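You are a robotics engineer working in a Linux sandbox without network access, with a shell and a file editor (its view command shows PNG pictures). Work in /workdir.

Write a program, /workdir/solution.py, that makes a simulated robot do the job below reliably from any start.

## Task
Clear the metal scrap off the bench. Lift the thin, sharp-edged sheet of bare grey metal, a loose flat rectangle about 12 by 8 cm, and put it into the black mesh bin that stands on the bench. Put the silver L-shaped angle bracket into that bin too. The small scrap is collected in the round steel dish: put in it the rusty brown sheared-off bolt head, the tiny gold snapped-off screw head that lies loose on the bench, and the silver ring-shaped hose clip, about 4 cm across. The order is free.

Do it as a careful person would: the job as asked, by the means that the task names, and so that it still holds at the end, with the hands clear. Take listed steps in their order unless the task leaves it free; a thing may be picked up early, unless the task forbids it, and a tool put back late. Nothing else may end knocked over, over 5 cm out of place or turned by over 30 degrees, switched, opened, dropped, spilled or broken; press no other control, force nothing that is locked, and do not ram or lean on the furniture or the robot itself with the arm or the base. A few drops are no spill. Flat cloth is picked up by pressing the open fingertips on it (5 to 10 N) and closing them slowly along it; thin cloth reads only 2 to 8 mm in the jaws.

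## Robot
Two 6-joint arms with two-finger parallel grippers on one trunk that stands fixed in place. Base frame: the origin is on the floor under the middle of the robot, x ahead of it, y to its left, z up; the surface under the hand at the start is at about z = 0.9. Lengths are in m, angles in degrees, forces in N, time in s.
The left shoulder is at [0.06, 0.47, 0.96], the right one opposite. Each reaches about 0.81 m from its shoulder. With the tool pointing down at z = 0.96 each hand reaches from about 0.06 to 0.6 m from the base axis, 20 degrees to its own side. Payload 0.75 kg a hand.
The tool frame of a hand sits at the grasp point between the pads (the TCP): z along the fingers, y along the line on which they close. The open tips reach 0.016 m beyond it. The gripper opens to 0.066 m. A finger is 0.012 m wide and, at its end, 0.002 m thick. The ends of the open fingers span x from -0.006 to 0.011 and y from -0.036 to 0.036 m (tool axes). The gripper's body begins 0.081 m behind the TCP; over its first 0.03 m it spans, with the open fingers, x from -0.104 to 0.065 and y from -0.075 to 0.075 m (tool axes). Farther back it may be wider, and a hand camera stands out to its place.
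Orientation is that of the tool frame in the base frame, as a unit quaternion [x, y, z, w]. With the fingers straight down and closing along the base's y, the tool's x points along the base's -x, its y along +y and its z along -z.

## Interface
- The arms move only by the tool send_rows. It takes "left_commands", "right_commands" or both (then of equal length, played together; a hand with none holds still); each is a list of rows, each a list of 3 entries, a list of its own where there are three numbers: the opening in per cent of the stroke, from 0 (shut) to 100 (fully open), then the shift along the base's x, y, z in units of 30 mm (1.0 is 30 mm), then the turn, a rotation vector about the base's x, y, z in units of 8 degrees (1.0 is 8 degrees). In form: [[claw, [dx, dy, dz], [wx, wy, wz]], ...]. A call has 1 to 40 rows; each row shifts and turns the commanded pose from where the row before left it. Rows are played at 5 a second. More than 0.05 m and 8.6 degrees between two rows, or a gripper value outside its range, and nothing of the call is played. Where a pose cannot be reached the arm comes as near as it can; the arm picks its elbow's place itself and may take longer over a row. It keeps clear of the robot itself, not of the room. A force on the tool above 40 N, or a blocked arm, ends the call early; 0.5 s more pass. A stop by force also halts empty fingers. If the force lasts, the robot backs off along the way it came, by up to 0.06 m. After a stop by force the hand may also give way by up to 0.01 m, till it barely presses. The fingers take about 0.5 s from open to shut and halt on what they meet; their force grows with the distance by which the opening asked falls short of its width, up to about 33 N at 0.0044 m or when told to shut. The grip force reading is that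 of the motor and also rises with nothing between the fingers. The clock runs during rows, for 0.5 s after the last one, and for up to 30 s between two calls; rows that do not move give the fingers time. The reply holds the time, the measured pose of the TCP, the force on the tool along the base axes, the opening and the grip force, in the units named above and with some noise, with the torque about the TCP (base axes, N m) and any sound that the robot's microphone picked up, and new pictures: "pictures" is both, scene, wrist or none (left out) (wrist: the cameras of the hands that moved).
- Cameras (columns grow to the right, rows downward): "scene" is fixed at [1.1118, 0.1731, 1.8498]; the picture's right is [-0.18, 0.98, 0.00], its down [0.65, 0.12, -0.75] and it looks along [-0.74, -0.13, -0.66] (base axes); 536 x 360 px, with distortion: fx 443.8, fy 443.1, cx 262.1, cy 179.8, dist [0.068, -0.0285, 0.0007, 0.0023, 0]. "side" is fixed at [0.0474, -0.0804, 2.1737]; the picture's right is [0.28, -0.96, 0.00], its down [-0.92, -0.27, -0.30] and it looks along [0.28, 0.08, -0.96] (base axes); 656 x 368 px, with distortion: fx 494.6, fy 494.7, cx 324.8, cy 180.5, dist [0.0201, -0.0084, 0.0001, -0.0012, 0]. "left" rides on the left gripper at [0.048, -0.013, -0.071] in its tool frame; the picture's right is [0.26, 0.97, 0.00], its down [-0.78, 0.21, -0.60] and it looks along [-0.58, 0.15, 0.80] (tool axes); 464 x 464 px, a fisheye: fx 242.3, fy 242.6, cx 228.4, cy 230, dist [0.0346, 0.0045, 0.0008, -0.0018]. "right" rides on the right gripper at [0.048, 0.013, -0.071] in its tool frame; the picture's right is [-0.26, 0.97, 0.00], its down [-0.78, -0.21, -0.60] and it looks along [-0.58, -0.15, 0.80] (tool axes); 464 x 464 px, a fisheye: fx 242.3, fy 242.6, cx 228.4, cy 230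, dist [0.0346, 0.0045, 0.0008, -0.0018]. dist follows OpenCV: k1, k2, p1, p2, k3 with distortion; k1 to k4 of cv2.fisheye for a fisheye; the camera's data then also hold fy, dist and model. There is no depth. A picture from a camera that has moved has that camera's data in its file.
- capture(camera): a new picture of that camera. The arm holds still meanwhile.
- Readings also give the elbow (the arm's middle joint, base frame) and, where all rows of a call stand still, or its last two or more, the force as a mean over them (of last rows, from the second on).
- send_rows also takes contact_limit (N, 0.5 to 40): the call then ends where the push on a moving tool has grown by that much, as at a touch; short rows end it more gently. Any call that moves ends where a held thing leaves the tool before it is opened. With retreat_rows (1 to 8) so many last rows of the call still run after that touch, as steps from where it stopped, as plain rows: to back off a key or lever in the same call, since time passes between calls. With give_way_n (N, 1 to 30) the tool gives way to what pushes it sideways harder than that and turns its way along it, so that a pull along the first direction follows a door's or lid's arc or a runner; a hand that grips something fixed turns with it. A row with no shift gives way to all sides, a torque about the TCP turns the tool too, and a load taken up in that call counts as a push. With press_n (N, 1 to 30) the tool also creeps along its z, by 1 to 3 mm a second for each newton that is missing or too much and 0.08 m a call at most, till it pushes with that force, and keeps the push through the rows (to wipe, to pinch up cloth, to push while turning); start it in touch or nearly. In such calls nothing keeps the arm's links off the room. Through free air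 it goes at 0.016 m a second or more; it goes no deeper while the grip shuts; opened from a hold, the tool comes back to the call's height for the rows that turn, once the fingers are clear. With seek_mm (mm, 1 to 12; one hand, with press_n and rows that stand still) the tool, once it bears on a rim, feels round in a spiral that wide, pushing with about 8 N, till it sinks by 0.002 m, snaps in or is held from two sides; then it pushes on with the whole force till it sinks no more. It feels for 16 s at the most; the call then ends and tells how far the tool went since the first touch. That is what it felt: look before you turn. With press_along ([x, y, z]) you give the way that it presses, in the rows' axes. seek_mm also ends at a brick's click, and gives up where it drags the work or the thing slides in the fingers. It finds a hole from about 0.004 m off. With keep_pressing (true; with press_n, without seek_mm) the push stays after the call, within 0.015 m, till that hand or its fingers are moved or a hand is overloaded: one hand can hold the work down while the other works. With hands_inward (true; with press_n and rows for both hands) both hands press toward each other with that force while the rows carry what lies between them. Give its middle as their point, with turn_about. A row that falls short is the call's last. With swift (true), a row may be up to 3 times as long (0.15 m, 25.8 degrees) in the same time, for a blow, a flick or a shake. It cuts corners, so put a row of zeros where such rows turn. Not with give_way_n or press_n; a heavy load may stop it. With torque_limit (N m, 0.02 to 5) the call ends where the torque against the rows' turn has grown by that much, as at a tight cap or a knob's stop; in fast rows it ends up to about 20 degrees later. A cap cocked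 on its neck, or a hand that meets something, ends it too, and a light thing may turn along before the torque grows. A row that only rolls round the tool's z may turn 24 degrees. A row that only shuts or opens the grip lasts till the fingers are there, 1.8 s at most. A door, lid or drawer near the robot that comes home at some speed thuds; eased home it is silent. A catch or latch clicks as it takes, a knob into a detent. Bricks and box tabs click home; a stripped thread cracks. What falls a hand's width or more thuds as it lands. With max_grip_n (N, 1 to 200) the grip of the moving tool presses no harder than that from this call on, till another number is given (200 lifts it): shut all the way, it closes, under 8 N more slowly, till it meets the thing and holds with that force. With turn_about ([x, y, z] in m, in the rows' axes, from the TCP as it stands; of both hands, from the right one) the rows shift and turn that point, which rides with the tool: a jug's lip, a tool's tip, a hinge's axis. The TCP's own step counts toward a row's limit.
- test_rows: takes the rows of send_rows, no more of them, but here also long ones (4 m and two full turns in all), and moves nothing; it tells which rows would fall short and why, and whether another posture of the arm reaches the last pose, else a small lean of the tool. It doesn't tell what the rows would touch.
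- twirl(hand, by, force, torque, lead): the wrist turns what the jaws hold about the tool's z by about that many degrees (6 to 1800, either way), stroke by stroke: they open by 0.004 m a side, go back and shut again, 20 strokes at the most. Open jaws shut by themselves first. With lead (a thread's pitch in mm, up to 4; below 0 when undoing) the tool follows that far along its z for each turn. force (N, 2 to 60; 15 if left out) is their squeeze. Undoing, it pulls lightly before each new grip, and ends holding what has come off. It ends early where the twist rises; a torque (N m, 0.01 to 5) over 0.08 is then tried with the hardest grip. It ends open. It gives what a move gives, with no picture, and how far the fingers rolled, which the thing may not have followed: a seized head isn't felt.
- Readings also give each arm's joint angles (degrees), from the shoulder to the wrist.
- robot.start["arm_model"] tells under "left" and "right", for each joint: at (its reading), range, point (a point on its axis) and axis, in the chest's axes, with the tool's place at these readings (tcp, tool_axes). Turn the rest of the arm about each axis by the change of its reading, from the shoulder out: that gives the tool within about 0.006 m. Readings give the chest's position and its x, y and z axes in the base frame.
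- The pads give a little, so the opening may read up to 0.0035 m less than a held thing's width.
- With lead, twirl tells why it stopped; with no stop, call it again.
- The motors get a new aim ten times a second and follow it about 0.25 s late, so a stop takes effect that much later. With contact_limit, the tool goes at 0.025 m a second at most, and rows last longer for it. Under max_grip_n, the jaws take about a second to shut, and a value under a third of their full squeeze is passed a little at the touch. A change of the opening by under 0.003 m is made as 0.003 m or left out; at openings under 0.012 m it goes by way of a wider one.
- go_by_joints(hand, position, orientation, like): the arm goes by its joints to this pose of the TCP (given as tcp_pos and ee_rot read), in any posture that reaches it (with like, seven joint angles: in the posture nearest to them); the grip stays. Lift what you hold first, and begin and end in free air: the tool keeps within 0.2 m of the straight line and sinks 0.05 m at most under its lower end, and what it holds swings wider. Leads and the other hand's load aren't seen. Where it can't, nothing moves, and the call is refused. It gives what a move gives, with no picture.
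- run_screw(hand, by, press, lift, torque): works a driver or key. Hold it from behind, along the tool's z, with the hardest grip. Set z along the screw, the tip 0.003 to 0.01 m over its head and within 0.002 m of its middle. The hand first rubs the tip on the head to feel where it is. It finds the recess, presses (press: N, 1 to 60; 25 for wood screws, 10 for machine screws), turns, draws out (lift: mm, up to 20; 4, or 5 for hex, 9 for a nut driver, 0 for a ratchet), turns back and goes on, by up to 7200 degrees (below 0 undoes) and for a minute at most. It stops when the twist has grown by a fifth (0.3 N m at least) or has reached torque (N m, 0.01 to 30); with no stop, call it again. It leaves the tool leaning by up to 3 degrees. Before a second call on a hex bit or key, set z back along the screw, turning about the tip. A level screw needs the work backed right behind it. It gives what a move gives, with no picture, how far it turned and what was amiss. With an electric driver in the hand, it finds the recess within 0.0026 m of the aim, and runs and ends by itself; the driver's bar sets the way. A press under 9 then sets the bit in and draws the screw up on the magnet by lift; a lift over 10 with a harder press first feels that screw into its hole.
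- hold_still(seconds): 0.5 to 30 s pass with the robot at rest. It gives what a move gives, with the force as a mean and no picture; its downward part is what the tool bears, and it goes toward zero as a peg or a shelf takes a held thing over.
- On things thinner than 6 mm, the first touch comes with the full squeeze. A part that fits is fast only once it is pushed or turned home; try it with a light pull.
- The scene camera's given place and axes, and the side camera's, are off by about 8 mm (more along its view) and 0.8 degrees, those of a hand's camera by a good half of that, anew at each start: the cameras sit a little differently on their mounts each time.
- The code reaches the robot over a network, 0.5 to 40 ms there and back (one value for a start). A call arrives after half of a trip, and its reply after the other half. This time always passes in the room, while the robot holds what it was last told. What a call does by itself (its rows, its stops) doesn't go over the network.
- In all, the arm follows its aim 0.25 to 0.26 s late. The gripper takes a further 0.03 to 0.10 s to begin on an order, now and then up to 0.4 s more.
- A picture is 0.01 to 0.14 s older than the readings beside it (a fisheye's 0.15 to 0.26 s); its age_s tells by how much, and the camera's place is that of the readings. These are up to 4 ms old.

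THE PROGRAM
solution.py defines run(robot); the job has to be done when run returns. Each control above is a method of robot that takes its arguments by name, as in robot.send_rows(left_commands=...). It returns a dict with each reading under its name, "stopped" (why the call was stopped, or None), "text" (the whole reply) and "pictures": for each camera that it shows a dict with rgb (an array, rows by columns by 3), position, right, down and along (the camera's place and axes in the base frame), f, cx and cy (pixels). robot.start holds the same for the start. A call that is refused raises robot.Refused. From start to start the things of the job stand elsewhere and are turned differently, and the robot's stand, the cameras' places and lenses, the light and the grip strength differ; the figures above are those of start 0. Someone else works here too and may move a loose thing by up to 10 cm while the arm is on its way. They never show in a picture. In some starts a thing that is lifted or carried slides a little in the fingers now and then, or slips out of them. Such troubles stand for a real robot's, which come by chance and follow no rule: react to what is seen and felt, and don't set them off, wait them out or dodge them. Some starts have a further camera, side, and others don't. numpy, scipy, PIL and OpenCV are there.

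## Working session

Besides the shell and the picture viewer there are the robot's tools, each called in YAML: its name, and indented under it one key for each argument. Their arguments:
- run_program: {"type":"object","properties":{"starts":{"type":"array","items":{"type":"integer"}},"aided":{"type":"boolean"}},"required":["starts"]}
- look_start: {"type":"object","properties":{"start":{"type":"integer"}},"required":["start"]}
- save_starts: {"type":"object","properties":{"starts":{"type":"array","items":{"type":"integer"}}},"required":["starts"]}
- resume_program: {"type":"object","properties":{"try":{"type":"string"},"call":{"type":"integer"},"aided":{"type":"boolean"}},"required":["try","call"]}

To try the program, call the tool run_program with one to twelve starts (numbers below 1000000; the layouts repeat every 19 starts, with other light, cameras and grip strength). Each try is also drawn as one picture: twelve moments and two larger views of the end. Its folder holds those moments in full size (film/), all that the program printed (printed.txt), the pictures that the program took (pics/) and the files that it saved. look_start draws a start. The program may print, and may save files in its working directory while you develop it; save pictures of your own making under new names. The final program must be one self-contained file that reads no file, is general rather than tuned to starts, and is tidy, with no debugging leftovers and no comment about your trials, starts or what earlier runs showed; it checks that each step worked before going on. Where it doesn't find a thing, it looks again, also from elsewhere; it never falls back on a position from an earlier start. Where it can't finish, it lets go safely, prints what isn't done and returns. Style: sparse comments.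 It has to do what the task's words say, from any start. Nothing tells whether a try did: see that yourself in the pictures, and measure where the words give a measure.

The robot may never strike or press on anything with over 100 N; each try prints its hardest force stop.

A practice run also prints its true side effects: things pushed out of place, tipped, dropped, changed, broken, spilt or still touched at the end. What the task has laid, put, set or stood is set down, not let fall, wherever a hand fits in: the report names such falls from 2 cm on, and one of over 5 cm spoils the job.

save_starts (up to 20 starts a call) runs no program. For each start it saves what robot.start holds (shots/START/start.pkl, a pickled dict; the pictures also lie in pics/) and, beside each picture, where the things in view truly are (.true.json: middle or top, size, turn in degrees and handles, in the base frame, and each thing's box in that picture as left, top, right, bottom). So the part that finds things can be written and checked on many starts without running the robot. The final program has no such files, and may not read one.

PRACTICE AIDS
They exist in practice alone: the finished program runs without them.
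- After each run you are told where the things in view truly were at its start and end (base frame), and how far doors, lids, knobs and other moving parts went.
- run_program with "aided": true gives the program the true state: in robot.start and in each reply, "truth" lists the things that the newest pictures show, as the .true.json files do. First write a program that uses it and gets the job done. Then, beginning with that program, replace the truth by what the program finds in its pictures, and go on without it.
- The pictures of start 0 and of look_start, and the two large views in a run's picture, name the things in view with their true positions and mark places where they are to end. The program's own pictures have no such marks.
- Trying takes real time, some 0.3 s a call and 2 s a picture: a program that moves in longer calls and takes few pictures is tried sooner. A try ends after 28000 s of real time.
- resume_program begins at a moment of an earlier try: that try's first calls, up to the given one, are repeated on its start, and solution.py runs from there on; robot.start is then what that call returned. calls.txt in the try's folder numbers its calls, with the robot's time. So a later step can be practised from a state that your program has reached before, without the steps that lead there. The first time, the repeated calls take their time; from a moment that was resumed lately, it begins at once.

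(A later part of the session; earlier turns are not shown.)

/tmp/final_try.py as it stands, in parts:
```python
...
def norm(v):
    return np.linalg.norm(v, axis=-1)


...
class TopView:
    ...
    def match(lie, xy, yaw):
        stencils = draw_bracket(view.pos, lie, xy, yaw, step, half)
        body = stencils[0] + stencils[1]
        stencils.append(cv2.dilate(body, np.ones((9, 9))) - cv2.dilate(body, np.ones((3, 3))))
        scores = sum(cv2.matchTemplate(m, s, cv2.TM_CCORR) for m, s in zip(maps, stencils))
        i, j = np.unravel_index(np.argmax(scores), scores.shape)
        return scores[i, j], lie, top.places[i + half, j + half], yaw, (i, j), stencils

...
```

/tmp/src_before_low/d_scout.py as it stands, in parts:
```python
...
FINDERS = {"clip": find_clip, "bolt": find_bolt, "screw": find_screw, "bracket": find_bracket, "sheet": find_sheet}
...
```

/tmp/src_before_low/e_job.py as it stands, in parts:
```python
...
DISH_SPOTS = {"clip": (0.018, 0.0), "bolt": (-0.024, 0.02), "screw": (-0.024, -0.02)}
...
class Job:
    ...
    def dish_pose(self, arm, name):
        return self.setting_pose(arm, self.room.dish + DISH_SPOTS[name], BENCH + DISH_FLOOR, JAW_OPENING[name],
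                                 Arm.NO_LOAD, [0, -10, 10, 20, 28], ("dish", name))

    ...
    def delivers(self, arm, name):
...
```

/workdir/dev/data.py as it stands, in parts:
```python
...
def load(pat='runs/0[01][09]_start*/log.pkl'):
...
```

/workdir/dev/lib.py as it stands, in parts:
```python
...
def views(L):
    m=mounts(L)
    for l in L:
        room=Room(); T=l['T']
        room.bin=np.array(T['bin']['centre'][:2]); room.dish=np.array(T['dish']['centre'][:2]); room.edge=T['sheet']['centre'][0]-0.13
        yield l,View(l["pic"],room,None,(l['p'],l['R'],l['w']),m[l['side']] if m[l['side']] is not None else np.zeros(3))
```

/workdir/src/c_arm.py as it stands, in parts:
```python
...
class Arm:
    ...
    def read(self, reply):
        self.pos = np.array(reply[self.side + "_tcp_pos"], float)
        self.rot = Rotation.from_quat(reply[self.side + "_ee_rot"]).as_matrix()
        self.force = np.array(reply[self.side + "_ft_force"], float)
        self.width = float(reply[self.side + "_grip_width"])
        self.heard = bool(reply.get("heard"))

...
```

```bash
cd /workdir && cat src/b_see.py src/b_things.py
```

```text
# ---------------------------------------------------------------- pictures

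WOOD_TINT = np.array([0.19, 0.28])
OUT_OF_VIEW = -1000.0
FINGER = np.array([[x * s, y, z] for s in (-1, 1) for x, y, z in (
    (0.008, 0, 0.017), (0.008, 0.004, 0.017), (0.026, 0, -0.04), (0.022, 0.026, -0.03),
    (0.02, 0, -0.075), (0.02, 0.04, -0.075))])
FINGER_CORNER = np.array([[0.0075, -STROKE / 2, TIP], [0.0075, STROKE / 2, TIP]])


class Camera:
    def __init__(self, picture):
        self.pos = np.array(picture["position"], float)
        u, _, vt = np.linalg.svd(np.array([picture["right"], picture["down"], picture["along"]], float).T)
        self.axes = u @ vt
        self.focus = np.array([picture["f"], picture.get("fy", picture["f"])], float)
        self.middle = np.array([picture["cx"], picture["cy"]], float)
        self.dist = np.r_[picture.get("dist", []), np.zeros(5)][:5]
        self.fisheye = picture.get("model") == "fisheye"

    def project(self, pts):
        x, y, z = np.moveaxis((pts - self.pos) @ self.axes, -1, 0)
        k = self.dist
        if self.fisheye:
            r = np.hypot(x, y) + 1e-9
            t = np.arctan2(r, z)
            t2 = t * t
            s = t * (1 + t2 * (k[0] + t2 * (k[1] + t2 * (k[2] + t2 * k[3])))) / r
            plane, seen = np.stack([x * s, y * s], -1), t < 1.5
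        else:
            x, y = x / np.maximum(z, 1e-3), y / np.maximum(z, 1e-3)
            r2 = np.minimum(x * x + y * y, 2.0)
            s = 1 + r2 * (k[0] + r2 * (k[1] + r2 * k[4]))
            plane = np.stack([x * s + 2 * k[2] * x * y + k[3] * (r2 + 2 * x * x),
                              y * s + 2 * k[3] * x * y + k[2] * (r2 + 2 * y * y)], -1)
            seen = r2 < 1.5
        return np.where(seen[..., None], plane * self.focus + self.middle, OUT_OF_VIEW)


class View(Camera):
    """A picture as maps of how it differs from the bench's wood: light, grey, gold, metal and black."""

    def __init__(self, picture, room, wood=None, hand=None, mount=np.zeros(3), balls=()):
        super().__init__(picture)
        self.room, self.hand = room, hand
        rgb = np.asarray(picture["rgb"], np.float32)[..., :3]
        hidden = np.zeros(rgb.shape[:2], np.uint8)
        if hand is not None:
            self.pos = self.pos + hand[1] @ mount
            self.hide_fingers(hidden, *hand)
        for centre, radius in balls:
            u, v = self.project(centre)
            cv2.circle(hidden, (int(u), int(v)), int(self.focus[0] * radius / norm(centre - self.pos)) + 2, 1, -1)
        self.clear = (hidden == 0).astype(np.float32)
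        soft = np.log(cv2.GaussianBlur(rgb, (0, 0), 0.8) + 4.0)
        self.light = np.log(cv2.GaussianBlur(rgb, (0, 0), 0.5).mean(-1) + 4.0)
        red, yellow = soft[..., 0] - soft[..., 1], soft[..., 1] - soft[..., 2]
        top = at(grid(np.arange(room.edge + 0.04, 0.7, 0.01), np.arange(-0.7, 0.7, 0.01)), BENCH)
        samples = np.stack([self.sample(m, top) for m in (red, yellow, self.light)], -1)
        samples = samples[np.isfinite(samples).all(-1)]
        self.wood = commonest_colour(samples) if wood is None else wood
        alike = samples[(np.abs(samples - self.wood) < [0.1, 0.1, 1.0]).all(-1)]
        wood = np.median(alike, 0) if len(alike) > 40 else self.wood
        self.light = self.light - np.float32(wood[2])
        red, yellow = red - np.float32(wood[0]), yellow - np.float32(wood[1])
        a, b = (WOOD_TINT / (WOOD_TINT @ WOOD_TINT)).tolist()
        self.tint = -(red * a + yellow * b)
        self.grey = ramp(self.tint, 0.25, 0.75)
        self.gold = yellow - red
        self.metal = self.grey * ramp(self.light, -0.55, -0.2)
        self.black = 0.6 * np.clip(self.tint, 0, 1) - self.light

    def hide_fingers(self, hidden, pos, rot, width):
        rows, cols = np.indices(hidden.shape)
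        hidden[np.hypot(cols - self.middle[0], rows - self.middle[1]) > 1.08 * self.focus[0]] = 1
        hidden[rows > self.middle[1] + 0.62 * self.focus[1]] = 1
        t = np.linspace(0, 1, 6)[:, None, None, None]
        hull = (FINGER[:, None] * t + FINGER[None] * (1 - t)).reshape(-1, 3) + [0, width / 2, 0]
        for side in (-1, 1):
            uv = self.project(pos + (hull * [1, side, 1]) @ rot.T)
            outline = cv2.convexHull(uv[uv[:, 0] > OUT_OF_VIEW].astype(np.int32))
            cv2.fillConvexPoly(hidden, outline, 1)
            cv2.polylines(hidden, [outline], True, 1, 5)

    def without(self, pts):
        """The same picture with the area that the points span left out."""
        view, uv = copy.copy(self), self.project(pts)
        outline = cv2.convexHull(uv[uv[:, 0] > OUT_OF_VIEW].astype(np.int32))
        view.clear = cv2.fillConvexPoly(self.clear.copy(), outline, 0)
        return view

    def sample(self, layer, pts):
        """The layer's values where the points show; NaN where they are hidden or out of the picture."""
        return self.lookup(layer, self.project(pts))

    def lookup(self, layer, uv):
        count = uv[..., 0].size
        flat = np.resize(uv.reshape(-1, 2), (-(-count // 1024) * 1024, 2)).reshape(-1, 1024, 2).astype(np.float32)
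        values, clear = (cv2.remap(m, flat, None, cv2.INTER_LINEAR) for m in (layer, self.clear))
        return np.where(clear > 0.99, values, np.nan).ravel()[:count].reshape(uv.shape[:-1])

    def brought_down(self, fit):
        """Where the line of sight to x, y and a height above the bench meets the bench."""
        height = self.pos[2] - BENCH
        return self.pos[:2] + (fit[:2] - self.pos[:2]) * height / (height - fit[2])

    def pixel_size(self, pts):
        """Rough length on the bench that one pixel covers there."""
        reach = norm(pts - self.pos)
        return reach / self.focus[0] * np.sqrt(reach / np.maximum(self.pos[2] - pts[..., 2], 0.01))


def commonest_colour(samples):
    """The colour of the bench's wood in this camera, whatever its cast."""
    light = samples[samples[:, 2] > np.percentile(samples[:, 2], 80) - 0.6]
    alike = norm(light[::len(light) // 100 + 1, None, :2] - light[:, :2]) < 0.05
    return np.median(light[alike[np.argmax(alike.sum(1))]], 0)


def ramp(values, low, high):
    return np.clip((values - low) / (high - low), 0, 1)


def behind_bin(room, eye, pts):
    """Whether the line of sight to the points passes through the bin."""
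    if room.bin is None:
        return np.zeros(pts.shape[:-1], bool)
    ray = pts - eye
    first = np.clip((eye[2] - BENCH - BIN_HEIGHT) / np.maximum(-ray[..., 2], 1e-6), 0, 1)
    t = np.clip(ray[..., :2] @ (room.bin - eye[:2]) / (norm(ray[..., :2]) ** 2 + 1e-9), first, 1)
    nearest = eye + t[..., None] * ray
    return norm(nearest[..., :2] - room.bin) < BIN_FOOT + (BIN_RIM - BIN_FOOT) * (nearest[..., 2] - BENCH) / BIN_HEIGHT


def mean_seen(values, least=0.5):
    """Mean over the last axis, discounted where less than the given share of it was seen."""
    seen = np.isfinite(values).sum(-1)
    return np.nansum(values, -1) / np.maximum(seen, least * values.shape[-1])


def climb(score, start, steps, rounds=4):
    """Pattern search; score takes rows of parameters."""
    best, steps = np.array(start, float), np.array(steps, float)
    moves = grid(*[(0, -1, 1) if s else (0,) for s in steps])
    for _ in range(rounds):
        for _ in range(8):
            values = score(best + moves * steps)
            pick = int(np.argmax(values))
            best = best + moves[pick] * steps
            if pick == 0:
                break
        steps /= 2
    return best, float(values[pick])


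def peaks(places, values, apart, count):
    order, chosen = np.argsort(-values), []
    while len(order) and len(chosen) < count:
        chosen.append(order[0])
        order = order[norm(places[order, :2] - places[order[0], :2]) > apart]
    return chosen


def area(near, span, step):
    ticks = np.arange(-span, span + step / 2, step)
    return np.asarray(near)[:2] + grid(ticks, ticks)


def camera_mount(picture, pos, rot, brightest):
    """How far the hand's camera sits from its given place, from where the open fingertips show."""
    cam = Camera(picture)
    corners = pos + FINGER_CORNER @ rot.T
    seen = []
    for corner in corners:
        here, middle, back = cam.project(np.array([corner, corners.mean(0), corner - 0.012 * rot[:, 0]]))
        outward = (middle - here) / norm(middle - here) + (here - back) / norm(here - back)
        patch = cv2.resize(cv2.getRectSubPix(brightest, (71, 71), tuple(here.tolist())), None, fx=3, fy=3)
        low, high = np.percentile(patch, [2, 75])
        if high < 2 * low + 10:
            return None
        labels, count = ndimage.label(patch < low + 0.4 * (high - low))
        finger = np.argwhere(labels == 1 + np.argmax(np.bincount(labels.ravel())[1:]))[:, ::-1]
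        seen.append(here + (finger[np.argsort(finger @ outward)[-5:]].mean(0) - 106) / 3)
    fit = optimize.least_squares(lambda d: (cam.project(corners - rot @ d) - seen).ravel(), np.zeros(3), x_scale=0.001)
    return fit.x if np.abs(fit.fun).max() < 4 and norm(fit.x) < 0.025 else None


# ---------------------------------------------------------------- finding things

def box_faces(low, high):
    """Corners of a box's faces, in the order -x, +x, -y, +y, -z, +z."""
    square = [(0, 0), (0, 1), (1, 1), (1, 0)]
    picks = [[np.roll([side, a, b], axis) for a, b in square] for axis in range(3) for side in (0, 1)]
    return np.where(picks, high, low)


BRACKET_FACES = np.array([box_faces([0, -LEG_WIDTH / 2, 0], [x, LEG_WIDTH / 2, z])
                          for x, z in ((LEG, 0.003), (0.003, LEG))])
BRACKET_LIES = {"flat": np.eye(3), "on edge": turn(0, 90), "tent": turn(1, 135)}


class Sighting:
    """A thing's place as one picture shows it; quality runs up to about 1, doubt is in metres."""

    def __init__(self, view, xy, quality, yaw=0.0, lie=None):
        self.xy, self.quality, self.yaw, self.lie = np.array(xy[:2], float), quality, yaw, lie
        self.doubt = 0.02 if view.hand is None else 0.003 + 0.06 * norm(at(xy, BENCH) - view.hand[0])


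def find_edge(view, near_y, span, x_range=(0.17, 0.42)):
    """The bench's near edge as its x at near_y, its slope and a quality."""
    ys = np.linspace(-span, span, 60)
    wood = (1 - view.grey) * ramp(view.light, -0.6, -0.25)

    def score(p, gap):
        line = np.stack([p[:, :1] + p[:, 1:] * ys, np.broadcast_to(near_y + ys, (len(p), len(ys)))], -1)
        inner, outer = (view.project(at(line + [s * gap, 0], BENCH)) for s in (1, -1))
        step = ramp(view.lookup(view.light, inner) - view.lookup(view.light, outer), 0, 0.35)
        step = np.maximum(step, view.lookup(view.grey - view.metal, outer))
        return mean_seen(view.lookup(wood, inner) * step, 0.4)

    gap = max(0.003, 1.5 * view.pixel_size(np.array([view.room.edge, near_y, BENCH])))
    tried = grid(np.arange(*x_range, gap * 0.7), np.arange(-0.2, 0.21, 0.7 * gap / span))
    best, quality = climb(lambda p: score(p, gap), tried[np.argmax(score(tried, gap))], [gap / 2, gap / span / 2], 2)
    best, _ = climb(lambda p: score(p, gap / 4), best, [gap / 3, gap / span / 3], 3)
    return best[0], best[1], quality


def find_bin(view, near, span):
    ring = circle(48)

    def foot(p, gap):
        centre = p[:, None, :2]
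        far = ((centre + BIN_FOOT * ring - view.pos[:2]) * ring).sum(-1) > 0
        z = BENCH + BIN_BAND * far + p[:, 2:]
        inner, outer = (view.sample(view.black, at(centre + (BIN_FOOT + s * gap) * ring, z)) for s in (-1, 1))
        return mean_seen(ramp(inner - outer, 0.05, 0.55), 0.5)

    def rim(p):
        pts = p[:, None] + at(BIN_RIM * ring, BENCH + BIN_HEIGHT)
        across = np.cross(at(ring[:, ::-1] * [-1, 1], 0.0), pts - view.pos)
        across *= 0.01 / norm(across)[..., None]
        inner, on, outer = (view.sample(view.black, pts + s * across) for s in (-1, 0, 1))
        return mean_seen(ramp(on - np.maximum(inner, outer), 0, 0.5), 0.35)

    def score(p, gap):
        return (foot(p, gap) + rim(p)) / 2 if view.hand is None else foot(p, gap)

    tried = at(area(near, span, 0.006), 0.0)
    tried = tried[tried[:, 0] > view.room.edge + BIN_FOOT - 0.02]
    tried = tried[mean_seen(view.sample(view.black, at(tried[:, None, :2] + 0.07 * circle(8), BENCH)) - 0.5, 0.1) >= 0]
    if not len(tried):
        return None
    fits = [climb(lambda p: score(p, 0.006), tried[i], [0.004, 0.004, 0.004], 3)
            for i in peaks(tried, score(tried, 0.01), 0.03, 4)]
    best, quality = max(fits, key=lambda f: f[1] - 2 * abs(f[0][2]))
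    if quality < 0.55 or abs(best[2]) > 0.05:
        return None
    return Sighting(view, view.brought_down(best), quality)


def find_dish(view, near, span):
    ring = circle(40)

    def score(p, gap):
        z = np.broadcast_to(BENCH + DISH_HEIGHT + p[:, 2:], (len(p), len(ring)))
        core, inner, outer = (view.sample(view.grey, at(p[:, None, :2] + r * ring, z))
                              for r in (0.04, DISH_RIM - gap, DISH_RIM + gap + 0.002))
        return mean_seen(inner - outer, 0.5) * mean_seen(core, 0.2)

    tried = at(area(near, span, 0.007), 0.0)
    tried = tried[(tried[:, 0] > view.room.edge + 0.04) & (tried[:, 0] < REACH - 0.04)]
    if view.room.bin is not None:
        tried = tried[norm(tried[:, :2] - view.room.bin) > BIN_FOOT + 0.05]
    steel = view.grey * ramp(view.light, -1.2, -0.7)
    tried = tried[mean_seen(view.sample(steel, at(tried[:, None, :2] + 0.04 * circle(12), BENCH + 0.03)), 0.2) > 0.4]
    if not len(tried):
        return None
    gap = max(0.003, 1.5 * view.pixel_size(at(near, BENCH)))
    fits = [climb(lambda p: score(p, min(gap, 0.006)), tried[i], [0.004, 0.004, 0.004 * (view.hand is not None)], 3)
            for i in peaks(tried, score(tried, 0.009), 0.03, 3)]
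    best, quality = max(fits, key=lambda f: f[1])
    return Sighting(view, best, quality) if quality > 0.6 and abs(best[2]) < 0.03 else None


def sheet_outline(p, inset):
    """Points round the sheet for rows of x, y, scale and yaw."""
    long, short = np.linspace(-0.85, 0.85, 12), np.linspace(-0.8, 0.8, 8)
    unit = np.vstack([np.c_[long, np.full(12, s)] for s in (-1, 1)] + [np.c_[np.full(8, s), short] for s in (-1, 1)])
    flat = unit * (p[:, 2, None, None] * SHEET / 2 - inset)
    return at(p[:, None, :2], 0.0) + at(flat, BENCH + 0.002) @ np.swapaxes(turn(2, p[:, 3]), -1, -2)


def find_sheet(view, near, span):
    def score(p, gap):
        inner, outer = (view.sample(view.metal, sheet_outline(p, s * gap)) for s in (1, -1))
        return mean_seen(inner - outer, 0.65)

    places = area(near, span, 0.008)
    places = places[mean_seen(view.sample(view.metal, at(places[:, None] + 0.028 * circle(8), BENCH))) > 0.8]
    places = places[places[:, 0] > view.room.edge - 0.03]
    if not len(places):
        return []
    tried = np.array([[x, y, 1, yaw] for x, y in places for yaw in range(0, 180, 10)], float)
    fits = []
    for i in peaks(tried, score(tried, 0.008), 0.03, 3):
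        gap = max(0.0015, 1.2 * view.pixel_size(at(tried[i], BENCH)))
        steps = np.array([0.003, 0.003, 0.04 * (view.hand is not None), 3])
        rough, _ = climb(lambda p: score(p, 4 * gap) + score(p, 2 * gap) + score(p, gap), tried[i], steps, 2)
        fine, _ = climb(lambda p: score(p, 2 * gap) + score(p, gap) + score(p, gap / 2), rough, steps / 2, 3)
        fits.append((fine, score(fine[None], max(2 * gap, 0.004))[0]))
    best, quality = max(fits, key=lambda f: f[1])
    if quality < 0.72 or abs(best[2] - 1) > 0.2:
        return []
    sheet = Sighting(view, best, quality, wrap(best[3], 180))
    sheet.info = [best[2]]
    return [sheet]


class TopView:
    """Part of a picture redrawn as if seen from straight above."""

    def __init__(self, view, near, span, z, step=0.001):
        places = area(near, span, step)
        side = int(round(math.sqrt(len(places))))
        self.view, self.step, self.places = view, step, places.reshape(side, side, 2)
        pts = at(self.places, z)
        self.uv = view.project(pts)
        self.uv[behind_bin(view.room, view.pos, pts) | (view.pixel_size(pts) > 0.0024)] = OUT_OF_VIEW

    def layer(self, values):
        return self.view.lookup(values, self.uv)

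    def slope(self, values):
        """The layer's gradient as complex numbers."""
        along_x, along_y = np.gradient(self.layer(values))
        return along_x + 1j * along_y

    def ring_mean(self, field, inner, outer, order=0, sector=360):
        """Mean over a ring round each cell; of order 1 and 2, how far the field lies along the radius."""
        ticks = np.arange(-int(outer / self.step) - 1, int(outer / self.step) + 2) * self.step
        arm = ticks[:, None] + 1j * ticks
        ring = (np.abs(arm) >= inner) & (np.abs(arm) <= outer) & (np.abs(np.angle(arm, True)) <= sector / 2)
        kernel = ring * np.exp(1j * order * np.angle(arm)) / ring.sum()
        known = np.nan_to_num(field)
        real, imag, seen = (cv2.filter2D(m.astype(np.float32), -1, k.astype(np.float32), borderType=cv2.BORDER_CONSTANT)
                            for m, k in ((known.real, kernel.real), (known.imag, kernel.imag),
                                         (np.isfinite(field), np.abs(kernel))))
        return (real + imag) / np.maximum(seen, 0.75)

    def strongest(self, response, least, apart=0.015):
        strong = response > least
        places, values = self.places[strong], response[strong]
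        for i in peaks(places, values, apart, 10):
            weights = np.maximum(values - 0.85 * values[i], 0) * (norm(places - places[i]) < 0.005)
            yield weights @ places / weights.sum(), float(values[i])


def around(view, layer, xy, z, radii, count=24):
    """The layer's values on circles round a place, one row for each radius."""
    return view.sample(layer, at(xy + np.array(radii)[:, None, None] * circle(count), z))


def share(condition, values):
    return condition.sum() / max(np.isfinite(values).sum(), 1)


def middling(values):
    values = values[np.isfinite(values)]
    return float(np.median(values)) if len(values) else np.nan


def find_screw(view, near, span, floor=BENCH):
    z, found = floor + 0.003, []
    top = TopView(view, near, span, z)
    glare = ramp(view.tint, 0, 0.6) * ramp(view.light, 0, 0.3)
    brass = (view.gold + 0.09 * np.clip(view.tint, 0, 1)) * (1 + 2 * glare)
    brass = np.minimum(brass, 0.4 - 0.3 * np.minimum(glare, 0.6))
    yellow = top.layer(np.where(view.tint < 0.6 + 0.25 * glare, brass, np.minimum(brass, 0)))
    spot = top.ring_mean(yellow, 0, 0.004) - top.ring_mean(np.maximum(yellow, 0), 0.01, 0.016)
    for xy, _ in top.strongest(spot, 0.05):
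        close = norm(top.places - xy) < 0.009
        base = max(middling(around(view, brass, xy, z, (0.012, 0.016))), 0)
        peak = np.nanpercentile(yellow[close], 92) - base
        blob = close & (yellow > base + peak / 2)
        beyond = around(view, brass, xy, z, (0.012, 0.016, 0.022))
        size = blob.sum() * top.step ** 2
        shine = middling(around(view, view.light, xy, z, (0.002, 0.0035)))
        peak += 0.25 * np.clip(shine, -0.6, 0.4)
        if peak > 0.14 and 3e-5 < size < 1.9e-4 and share(beyond > base + peak / 2, beyond) < 0.06:
            found.append(Sighting(view, top.places[blob].mean(0), min(1.0, peak / 0.3) * np.isfinite(beyond).mean()))
            found[-1].info = [peak, size * 1e4, shine]
    return found


def find_bolt(view, near, span, floor=BENCH):
    z, found = floor + 0.004, []
    top = TopView(view, near, span, z)
    contrast = view.light if floor == BENCH else view.tint
    slope = top.slope(contrast)
    whole, far_side = (top.ring_mean(slope / np.hypot(np.abs(slope), 0.03), 0.006, 0.0095, 1, sector)
                       for sector in (360, 230))
    brink = view.room.edge + 0.028
    for xy, roundness in top.strongest(np.where(top.places[..., 0] < brink, far_side, whole), 0.62):
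        inner, light, tint, gold = (middling(around(view, m, xy, z, (0.001, 0.003, 0.0045)))
                                    for m in (contrast, view.light, view.tint, view.gold))
        on_top = (circle(24)[:, 0] > -0.1) | (xy[0] > brink)
        outer, metal, grey = (around(view, m, xy, z, radii)[:, on_top] for m, radii in (
            (contrast, (0.0115, 0.014)), (view.metal, (0.007, 0.011)), (view.grey, (0.012,))))
        depth = middling(outer) - inner
        rusty = 0.18 < depth and light > -1.5 and -0.25 < tint < 0.4 and -0.25 < gold < -0.02
        core, rim = (middling(outer) - middling(around(view, contrast, xy, z, (r,))) for r in (0.0015, 0.0055))
        apart = share(outer > inner + 0.5 * depth, outer)
        on_wood = share(metal > 0.6, metal) < 0.15 and middling(grey) < 0.5
        if rusty and apart > 0.8 and (floor > BENCH or (on_wood and rim > 0.55 * core)):
            found.append(Sighting(view, xy, roundness * apart))
            found[-1].info = [roundness, depth, tint, gold, apart, light, middling(outer)]
    return found


def find_clip(view, near, span, floor=BENCH):
    z, found = floor + 0.009, []
    top = TopView(view, near, span, z)
    slopes = top.slope(view.light), 0.4 * top.slope(view.tint)
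    edges = sum(s * s for s in slopes) / (sum(np.abs(s) ** 2 for s in slopes) + 0.025 ** 2)
    outline = top.ring_mean(edges, CLIP_RADIUS - 0.002, CLIP_RADIUS + 0.002, 2)
    for xy, roundness in top.strongest(outline, 0.48):
        hole = around(view, view.grey, xy, z, (0.004, 0.009, 0.013))
        beside = np.nan_to_num(around(view, view.metal, xy, z, (0.023, 0.025, 0.027), 72)).mean(0)
        beyond = np.nan_to_num(around(view, view.metal, xy, z, (0.036,), 72)).mean(0)
        housing = ndimage.gaussian_filter1d(beside - beyond, 3, mode="wrap")
        if floor > BENCH or (share(hole < 0.5, hole) > 0.85 and housing.max() > 0.2):
            found.append(Sighting(view, xy, roundness, 5.0 * np.argmax(housing)))
            found[-1].info = [roundness, share(hole < 0.5, hole), housing.max(), beside.mean()]
    return found


def bracket_points(pts, lie, xy, yaw):
    """Places points of the bracket, given from its fold with the legs along x and z, as it lies on the bench."""
    rot = turn(2, yaw) @ BRACKET_LIES[lie]
    outline = np.array([[x, y, z] for x, z in ((0, 0), (LEG, 0), (0, LEG)) for y in (-LEG_WIDTH / 2, LEG_WIDTH / 2)])
    lying = outline @ BRACKET_LIES[lie].T
    middle = np.r_[(lying.min(0) + lying.max(0))[:2] / 2, lying[:, 2].min()]
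    return pts @ rot.T + at(xy, BENCH) - turn(2, yaw) @ middle


def draw_bracket(eye, lie, xy, yaw, step, half):
    """Top-view stencils of the bracket: faces that must look grey, faces that may mirror the wood, and edges."""
    faces = bracket_points(BRACKET_FACES, lie, xy, yaw)
    middles = faces.mean(2)
    normals = middles - middles.mean(1, keepdims=True)
    flat = eye[:2] + (faces[..., :2] - eye[:2]) * (eye[2] - BENCH) / (eye[2] - faces[..., 2:])
    outlines = np.round(((flat - xy) / step + half)[..., ::-1] * 16).astype(np.int32)
    facing = ((eye - middles) * normals).sum(-1) / norm(normals)
    kinds, edges = np.zeros((2, 2 * half + 1, 2 * half + 1), np.uint8)
    for leg in np.argsort([-facing[0, 5], -facing[1, 1]]):
        for face in np.flatnonzero(facing[leg] > 0):
            grey = normals[leg, face, 2] > 0.6 * norm(normals[leg, face]) or (lie, leg, face) == ("flat", 1, 1)
            cv2.fillConvexPoly(kinds, outlines[leg, face], 1 if grey else 2, shift=4)
            cv2.fillConvexPoly(edges, outlines[leg, face], 0, shift=4)
            cv2.polylines(edges, [outlines[leg, face]], True, 1, shift=4)
    return [m.astype(np.float32) for m in (kinds == 1, kinds == 2, edges)]


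def fit_bracket(view, near):
    step, half, slack = 0.002, 38, 15
    top = TopView(view, near, (half + slack) * step, BENCH, step)
    slope = np.hypot(np.abs(top.slope(view.light)), 0.5 * np.abs(top.slope(view.tint)))
    grey, edge = top.layer(view.grey), slope / np.hypot(slope, 0.06)
    maps = [np.nan_to_num(m, nan=hidden).astype(np.float32) for m, hidden in (
        (2 * grey - 1, -0.25), (0.6 * grey - 0.05, -0.05), (3 * (edge - 0.6), -0.5), (-grey, 0.0))]

    def match(lie, xy, yaw):
        stencils = draw_bracket(view.pos, lie, xy, yaw, step, half)
        body = stencils[0] + stencils[1]
        stencils.append(cv2.dilate(body, np.ones((9, 9))) - cv2.dilate(body, np.ones((3, 3))))
        scores = sum(cv2.matchTemplate(m, s, cv2.TM_CCORR) for m, s in zip(maps, stencils))
        i, j = np.unravel_index(np.argmax(scores), scores.shape)
        return scores[i, j], lie, top.places[i + half, j + half], yaw, (i, j), stencils

    def best_of(poses, count):
        return sorted((match(*pose) for pose in poses), key=lambda fit: -fit[0])[:count]

    fits = best_of([(lie, near, yaw) for lie in BRACKET_LIES for yaw in range(0, 360, 12)], 8)
    for spread, count in ((6, 3), (3, 1), (1.5, 1)):
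        fits = best_of([(lie, xy, yaw + k * spread) for _, lie, xy, yaw, *_ in fits for k in (-1, 0, 1)], count)
    score, lie, xy, yaw, (i, j), stencils = fits[0]
    window = np.s_[i:i + 2 * half + 1, j:j + 2 * half + 1]
    on_faces, on_edges, wood_round = (mean_seen(m[window][stencils[k] > 0], least) if stencils[k].any() else 0.0
                                      for m, k, least in ((grey, 0, 0.8), (edge, 2, 0.8), (1 - grey, 3, 0.7)))
    bracket = Sighting(view, xy, math.sqrt(on_faces) * on_edges * wood_round ** 2, wrap(yaw), lie)
    bracket.info = [score, on_faces, on_edges, wood_round, list(BRACKET_LIES).index(lie)]
    return bracket


def find_bracket(view, near, span):
    for sheet in find_sheet(view, near, span + 0.08):
        view = view.without(sheet_outline(np.array([[*sheet.xy, 1, sheet.yaw]]), -0.004)[0])
    top = TopView(view, near, span + 0.05, BENCH + 0.005, 0.002)
    metal = top.layer(view.metal)
    lump = top.ring_mean(metal, 0, 0.018) * top.ring_mean(1 - top.layer(view.grey), 0.025, 0.06) ** 2
    lump[np.abs(top.places - near[:2]).max(-1) > span] = 0
    lump[top.places[..., 0] < view.room.edge] = 0
    fits = [fit_bracket(view, xy) for xy, _ in itertools.islice(top.strongest(lump, 0.08, 0.05), 3)]
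    return [fit for fit in fits if fit.quality > 0.42]
```

```bash
cd /workdir && cat > dev/t40.py <<'EOF'
import pickle,sys,numpy as np
src=''.join(open('/workdir/src/'+f).read() for f in('a_geom.py','b_see.py','b_things.py','c_arm.py','d_scout.py','e_job.py'))
def LOG(*a): pass
exec(src)
np.set_printoptions(suppress=True,linewidth=200,precision=3)
class R: pass
v=pickle.load(open('/workdir/runs/024_start436/views.pkl','rb'))
ks=sorted(v)
for k in ks:
    if k<15 or 220<k<260 or 440<k<470: print(k,v[k]['room']['bin'],v[k]['room']['dish'],round(v[k]['room']['edge'],3),list(v[k]['room']['lumps']))
r=R(); r.start=pickle.load(open(f'/workdir/shots/18/start.pkl','rb'))
job=Job(r); room=job.room
k=[k for k in ks if k<466][-1]
room.__dict__.update(v[k]['room'])
print(room.__dict__)
for a in job.arms:
    print(a.side,a.shoulder,a.lengths,[job.delivers(a,n) for n in FINDERS],[job.dish_pose(a,n).cost for n in DISH_SPOTS])
EOF
python dev/t40.py; grep -n "chest\|shoulder" runs/024_start436/calls.txt | head -3; head -c 600 runs/024_start436/calls.txt
```

```text
0 [0.532 0.105] [0.501 0.393] 0.251 ['clip', 'screw']
3 [0.532 0.105] [0.501 0.393] 0.251 ['clip', 'screw']
7 [0.532 0.105] [0.501 0.393] 0.249 ['clip', 'screw']
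10 [0.532 0.105] [0.501 0.393] 0.249 ['clip', 'screw']
12 [0.532 0.105] [0.501 0.393] 0.249 ['clip', 'screw']
13 [0.532 0.105] [0.491 0.292] 0.249 ['clip', 'screw']
221 [0.532 0.105] [0.491 0.292] 0.251 ['clip', 'screw']
228 [0.532 0.105] [0.491 0.292] 0.251 ['clip', 'screw']
231 [0.532 0.105] [0.502 0.294] 0.251 ['clip', 'screw']
250 [0.532 0.105] [0.504 0.292] 0.251 ['clip', 'screw']
254 [0.532 0.105] [0.504 0.292] 0.251 ['clip', 'screw']
256 [0.532 0.105] [0.504 0.292] 0.251 ['clip', 'screw']
257 [0.532 0.105] [0.504 0.292] 0.251 ['clip', 'screw']
451 [0.532 0.105] [0.504 0.292] 0.251 ['clip', 'screw']
453 [0.532 0.105] [0.504 0.292] 0.251 ['clip', 'screw']
454 [0.532 0.105] [0.504 0.292] 0.251 ['clip', 'screw']
458 [0.532 0.105] [0.504 0.292] 0.251 ['clip', 'screw']
{'bin': array([0.532, 0.105]), 'dish': array([0.504, 0.292]), 'edge': np.float64(0.2505822118328318), 'lumps': {'clip': (array([0.311, 0.   ]), 0.029, 0.012), 'screw': (array([0.312, 0.09 ]), 0.006, 0.008)}}
left [0.06 0.47 0.96] (np.float64(0.3058809899290899), np.float64(0.29994267785695317), np.float64(0.19970643454831397)) [np.False_, np.True_, np.False_, True, True] [np.float64(inf), np.float64(4.7292315883738425), np.float64(inf)]
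right [ 0.06 -0.47  0.96] (np.float64(0.30589491659718704), np.float64(0.29991043663067146), np.float64(0.19970585870224236)) [np.False_, np.False_, np.False_, False, False] [np.float64(inf), np.float64(inf), np.float64(inf)]
1 10.2 s send_rows
2 11.2 s hold_still
3 11.2 s capture
4 16.8 s send_rows
5 19.9 s send_rows
6 20.9 s hold_still
7 21.0 s capture
8 24.9 s send_rows
9 25.9 s hold_still
10 26.0 s capture
11 27.1 s hold_still
12 27.1 s capture
13 27.4 s capture
14 29.0 s send_rows
15 30.3 s send_rows
16 31.4 s hold_still
17 31.4 s capture
18 32.6 s send_rows
19 33.6 s hold_still
20 33.6 s capture
21 34.6 s send_rows
22 35.5 s send_rows
23 36.5 s send_rows
24 37.4 s send_rows
25 38.4 s send_rows
26 39.3 s send_rows
27 40.2 s send_rows
28 41.2 s send_rows
29 42.1 s send_rows
30 43.0 s send_rows
31 44.1 s hold_st
```

save_starts:
  starts: [436]

```text
shots/436: start.pkl, pics/000_scene.true.json, pics/000_right.true.json, pics/000_left.true.json, pics/000_side.true.json
```

```bash
cd /workdir && cat dev/plan_all.py; python - <<'EOF'
import json,glob
for k in range(19):
    T={}
    for f in glob.glob(f'/workdir/shots/{k}/pics/*.true.json'):
        d=json.load(open(f)); d=d if isinstance(d,list) else d['things']
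        for t in d: T[t['name']]=t
    print(k,' '.join(f"{n.split()[-2][:3]}{n.split()[-1][:3]}({t['centre'][0]:.2f},{t['centre'][1]:.2f})" for n,t in sorted(T.items()) if 'centre' in t))
EOF
nproc; free -g
```

```text
import pickle,json,glob,sys,time,numpy as np
src=''.join(open('/workdir/src/'+f).read() for f in('a_geom.py','b_see.py','b_things.py','c_arm.py','d_scout.py','e_job.py'))
def LOG(*a): pass
exec(src)
np.set_printoptions(suppress=True,linewidth=200,precision=2)
NAMES=dict(sheet='box cover plate',bin='waste paper basket',bracket='angle bracket',bolt='sheared bolt head',dish='steel parts dish',screw='snapped screw head',clip='hose clip')
class R: pass
class Stop(Exception): pass
def lean(rot): return round(float(np.degrees(np.arccos(-rot[2,2]))))
for k in map(int,sys.argv[1:]) if sys.argv[1:] else range(19):
    r=R(); r.start=pickle.load(open(f'/workdir/shots/{k}/start.pkl','rb'))
    T={}
    for f in glob.glob(f'/workdir/shots/{k}/pics/*.true.json'):
        d=json.load(open(f)); d=d if isinstance(d,list) else d['things']
        for t in d:
            for a,n in NAMES.items():
                if t['name']==n: T[a]=t
    t0=time.time()
    job=Job(r); job.scout.begin(); room=job.room
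    out=[k,round(time.time()-t0,1)]
    room.bin=np.array(T['bin']['centre'][:2]); room.dish=np.array(T['dish']['centre'][:2]); room.edge=T['sheet']['centre'][0]-0.13
    v=job.scout.first_views["left"]
    for n in FINDERS:
        y=T[n].get('yaw',T[n].get('turn',0))
        job.scout.set_lead(n,Sighting(v,T[n]['centre'],1.0,y+{'clip':-90}.get(n,0),'flat' if n=='bracket' else None))
    def go(self,pos,rot):
        c=self.plan(self.inverse(pos,rot)[0]); out.append(f'[{self.side[0]} {pos} l{lean(rot)} q{self.inverse(pos,rot)[0].round()} n{len(c)}]'); raise Stop
    Arm.go=go
    for f in():
        try: f()
        except Stop: pass
    for n in FINDERS:
        if n=='sheet':
            job.room.lumps={}
            a,y=job.choose_pinch(job.scout.leads[n]); out.append(f'pinch {a.side[0]} {y:.2f}')
            e,l,rot=job.bin_poses(a,sheet_load(job.pinch_pose(a,0)[1])); out.append(f'z{l[2]:.2f} l{lean(rot)}')
        else:
            g=job.choose_grasp(n); out.append(f'{n} {g.arm.side[0]}{g.cost:.1f}/{lean(g.rot)*int(np.sign(-g.rot[2,0]))}{"" if job.delivers(g.arm,n) else " RELAY"}')
    print(*out,round(time.time()-t0,1))
0 angbra(0.47,-0.41) covpla(0.38,-0.42) hoscli(0.28,0.04) bolhea(0.34,0.09) scrhea(0.26,-0.06) pardis(0.48,0.12) papbas(0.52,-0.14)
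1 angbra(0.47,-0.32) covpla(0.38,-0.32) hoscli(0.27,0.01) bolhea(0.30,0.21) scrhea(0.32,0.11) pardis(0.46,0.26) papbas(0.55,-0.12)
2 angbra(0.50,-0.47) covpla(0.38,-0.32) hoscli(0.31,0.10) bolhea(0.33,0.20) scrhea(0.32,-0.01) pardis(0.49,0.23) papbas(0.53,-0.10)
3 angbra(0.46,-0.29) covpla(0.38,-0.12) hoscli(0.27,0.21) bolhea(0.36,0.45) scrhea(0.29,0.10) pardis(0.50,0.38) milnut(0.60,-0.56) milwas(0.57,-0.61) papbas(0.51,0.13)
4 angbra(0.51,-0.44) covpla(0.43,-0.37) hoscli(0.37,0.07) bolhea(0.45,0.07) scrhea(0.33,0.01) pardis(0.55,0.23) papbas(0.56,-0.17)
5 angbra(0.53,-0.49) covpla(0.43,-0.37) hoscli(0.34,0.09) bolhea(0.40,0.29) scrhea(0.35,-0.03) pardis(0.52,0.21) papbas(0.57,-0.16)
6 angbra(0.45,-0.34) covpla(0.38,-0.32) hoscli(0.37,0.22) bolhea(0.38,0.31) scrhea(0.26,-0.04) pardis(0.50,0.24) papbas(0.53,-0.10)
7 angbra(0.48,-0.27) covpla(0.38,-0.12) hoscli(0.34,0.17) bolhea(0.33,0.36) scrhea(0.26,0.20) pardis(0.49,0.42) milnut(0.60,-0.56) milwas(0.57,-0.61) papbas(0.54,0.08)
8 angbra(0.40,-0.43) covpla(0.38,-0.32) hoscli(0.30,-0.00) bolhea(0.33,0.24) scrhea(0.32,-0.10) pardis(0.45,0.30) papbas(0.52,-0.11)
9 angbra(0.41,-0.56) covpla(0.38,-0.42) hoscli(0.34,0.08) bolhea(0.29,0.23) scrhea(0.29,-0.19) pardis(0.47,0.13) papbas(0.53,-0.16)
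10 angbra(0.50,-0.24) covpla(0.38,-0.12) hoscli(0.28,0.28) bolhea(0.32,0.37) scrhea(0.35,0.18) pardis(0.49,0.34) milnut(0.60,-0.56) milwas(0.57,-0.61) papbas(0.51,0.09)
11 angbra(0.47,-0.27) covpla(0.38,-0.12) hoscli(0.27,0.23) bolhea(0.30,0.38) scrhea(0.34,0.36) pardis(0.50,0.46) milnut(0.60,-0.56) milwas(0.57,-0.61) papbas(0.51,0.13)
12 angbra(0.41,-0.58) covpla(0.38,-0.42) hoscli(0.44,0.02) bolhea(0.29,0.13) scrhea(0.25,0.01) pardis(0.46,0.19) papbas(0.53,-0.20)
13 angbra(0.51,-0.34) covpla(0.43,-0.37) hoscli(0.44,0.09) bolhea(0.32,0.21) scrhea(0.41,-0.12) pardis(0.53,0.23) papbas(0.58,-0.15)
14 angbra(0.45,-0.42) covpla(0.38,-0.32) hoscli(0.33,0.10) bolhea(0.42,0.33) scrhea(0.36,0.01) pardis(0.50,0.15) papbas(0.55,-0.12)
15 angbra(0.47,-0.48) covpla(0.38,-0.37) hoscli(0.28,-0.05) bolhea(0.45,0.07) scrhea(0.37,0.01) pardis(0.48,0.22) papbas(0.53,-0.17)
16 angbra(0.44,-0.56) covpla(0.43,-0.42) hoscli(0.44,0.01) bolhea(0.41,0.26) scrhea(0.37,-0.05) pardis(0.54,0.18) papbas(0.61,-0.25)
17 angbra(0.52,-0.33) covpla(0.43,-0.17) hoscli(0.34,0.22) bolhea(0.51,0.45) scrhea(0.38,0.13) pardis(0.54,0.33) papbas(0.57,0.10)
18 angbra(0.46,-0.28) covpla(0.38,-0.12) hoscli(0.38,0.36) bolhea(0.26,0.36) scrhea(0.26,0.15) pardis(0.50,0.37) milnut(0.60,-0.56) milwas(0.57,-0.61) papbas(0.53,0.10)
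2
               total        used        free      shared  buff/cache   available
Mem:               3           0           3           0           0           3
Swap:              0           0           0
```

```bash
cd /workdir && cat > dev/moved.py <<'EOF'
import json,glob,re,numpy as np
NAMES=dict(sheet='box cover plate',bin='waste paper basket',bracket='angle bracket',bolt='sheared bolt head',dish='steel parts dish',screw='snapped screw head',clip='hose clip')
def truth(k):
    T={}
    for f in glob.glob(f'/workdir/shots/{k}/pics/*.true.json'):
        d=json.load(open(f)); d=d if isinstance(d,list) else d['things']
        for t in d:
            for a,n in NAMES.items():
                if t['name']==n: T[a]=np.array(t['centre'][:2])
    return T
TT={k:truth(k) for k in range(19)}
N=0
for run in sorted(glob.glob('/workdir/runs/0[12]*')):
    if int(run.split('/')[-1][:3])<14 or '022_' in run or '021_' in run: continue
    try: L=open(run+'/log.txt').read().split('\n')
    except: continue
    N+=1
    k=int(run.split('start')[-1]); T=TT[k%19]; gripped=set(); shown=set()
    for l in L:
        m=re.match(r'(\d+) (grip|gentle|drag|feel)\b ?(\w*)',l)
        if m and m[2]=='grip': gripped.add(m[3])
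        if m and m[2]=='drag': gripped.add('sheet')
        m=re.match(r'(\d+) steady (\w+) \[ *([-\d.]+) *, *([-\d.]+) *\]',l) or re.match(r'(\d+) (dish) \[.*?\] \[ *([-\d.]+) *, *([-\d.]+) *\]',l) or re.match(r'(\d+) check (bin) \[ *([-\d.]+) *, *([-\d.]+) *\]',l)
        if m and m[2] not in gripped and m[2] not in shown:
            p=np.array([float(m[3]),float(m[4])]); d=p-T[m[2]]
            if np.linalg.norm(d)>0.035: print(run.split('/')[-1],k%19,m[1],m[2],d.round(3),round(np.linalg.norm(d),3),'->',p); shown.add(m[2])
print(N)
EOF
python dev/moved.py
```

```text
016_start3 3 141 bolt [-0.011  0.091] 0.092 -> [0.3522 0.543 ]
017_start114 0 29 clip [ 0.052 -0.067] 0.085 -> [ 0.3348 -0.0309]
017_start114 0 106 bin [0.002 0.035] 0.035 -> [ 0.519 -0.101]
017_start115 1 194 bracket [ 0.052 -0.039] 0.065 -> [ 0.5179 -0.356 ]
017_start122 8 29 clip [0.013 0.084] 0.085 -> [0.3093 0.0815]
017_start131 17 38 clip [ 0.063 -0.014] 0.064 -> [0.3999 0.2029]
018_start135 2 21 clip [ 0.078 -0.037] 0.086 -> [0.3866 0.0638]
018_start139 6 322 sheet [ 0.031 -0.023] 0.039 -> [ 0.4114 -0.3428]
018_start147 14 32 clip [ 0.038 -0.012] 0.04 -> [0.3628 0.091 ]
018_start148 15 176 bracket [0.009 0.076] 0.077 -> [ 0.4775 -0.4057]
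019_start151 18 116 screw [ 0.052 -0.063] 0.082 -> [0.3089 0.0847]
019_start190 0 33 clip [ 0.083 -0.006] 0.083 -> [0.3658 0.0297]
019_start190 0 36 bin [ 0.017 -0.037] 0.041 -> [ 0.534 -0.173]
019_start196 6 256 sheet [ 0.028 -0.023] 0.036 -> [ 0.4082 -0.3427]
020_start305 1 42 clip [0.054 0.042] 0.068 -> [0.324  0.0527]
020_start306 2 164 bracket [ 0.012 -0.078] 0.079 -> [ 0.5104 -0.5444]
020_start307 3 54 clip [0.041 0.064] 0.076 -> [0.3128 0.2747]
020_start309 5 22 bin [0.023 0.034] 0.041 -> [ 0.591 -0.126]
020_start309 5 160 screw [-0.03   0.042] 0.052 -> [0.3231 0.0165]
020_start312 8 26 clip [-0.001 -0.064] 0.065 -> [ 0.2953 -0.0665]
020_start313 9 191 bolt [ 0.03  -0.039] 0.049 -> [0.319  0.1954]
023_start317 13 114 dish [-0.084 -0.023] 0.087 -> [0.447 0.21 ]
023_start322 18 173 screw [ 0.04 -0.09] 0.098 -> [0.2968 0.0583]
023_start329 6 54 dish [-0.021 -0.092] 0.094 -> [0.478 0.151]
023_start334 11 39 clip [0.017 0.071] 0.073 -> [0.2885 0.3006]
024_start420 2 279 sheet [-0.066 -0.072] 0.098 -> [ 0.3142 -0.3921]
024_start423 5 22 bin [-0.001  0.037] 0.037 -> [ 0.567 -0.123]
024_start425 7 27 bin [0.015 0.033] 0.036 -> [0.554 0.113]
024_start433 15 9 bin [ 0.027 -0.041] 0.049 -> [ 0.56  -0.206]
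024_start436 18 228 dish [ 0.002 -0.076] 0.076 -> [0.502 0.294]
72
```

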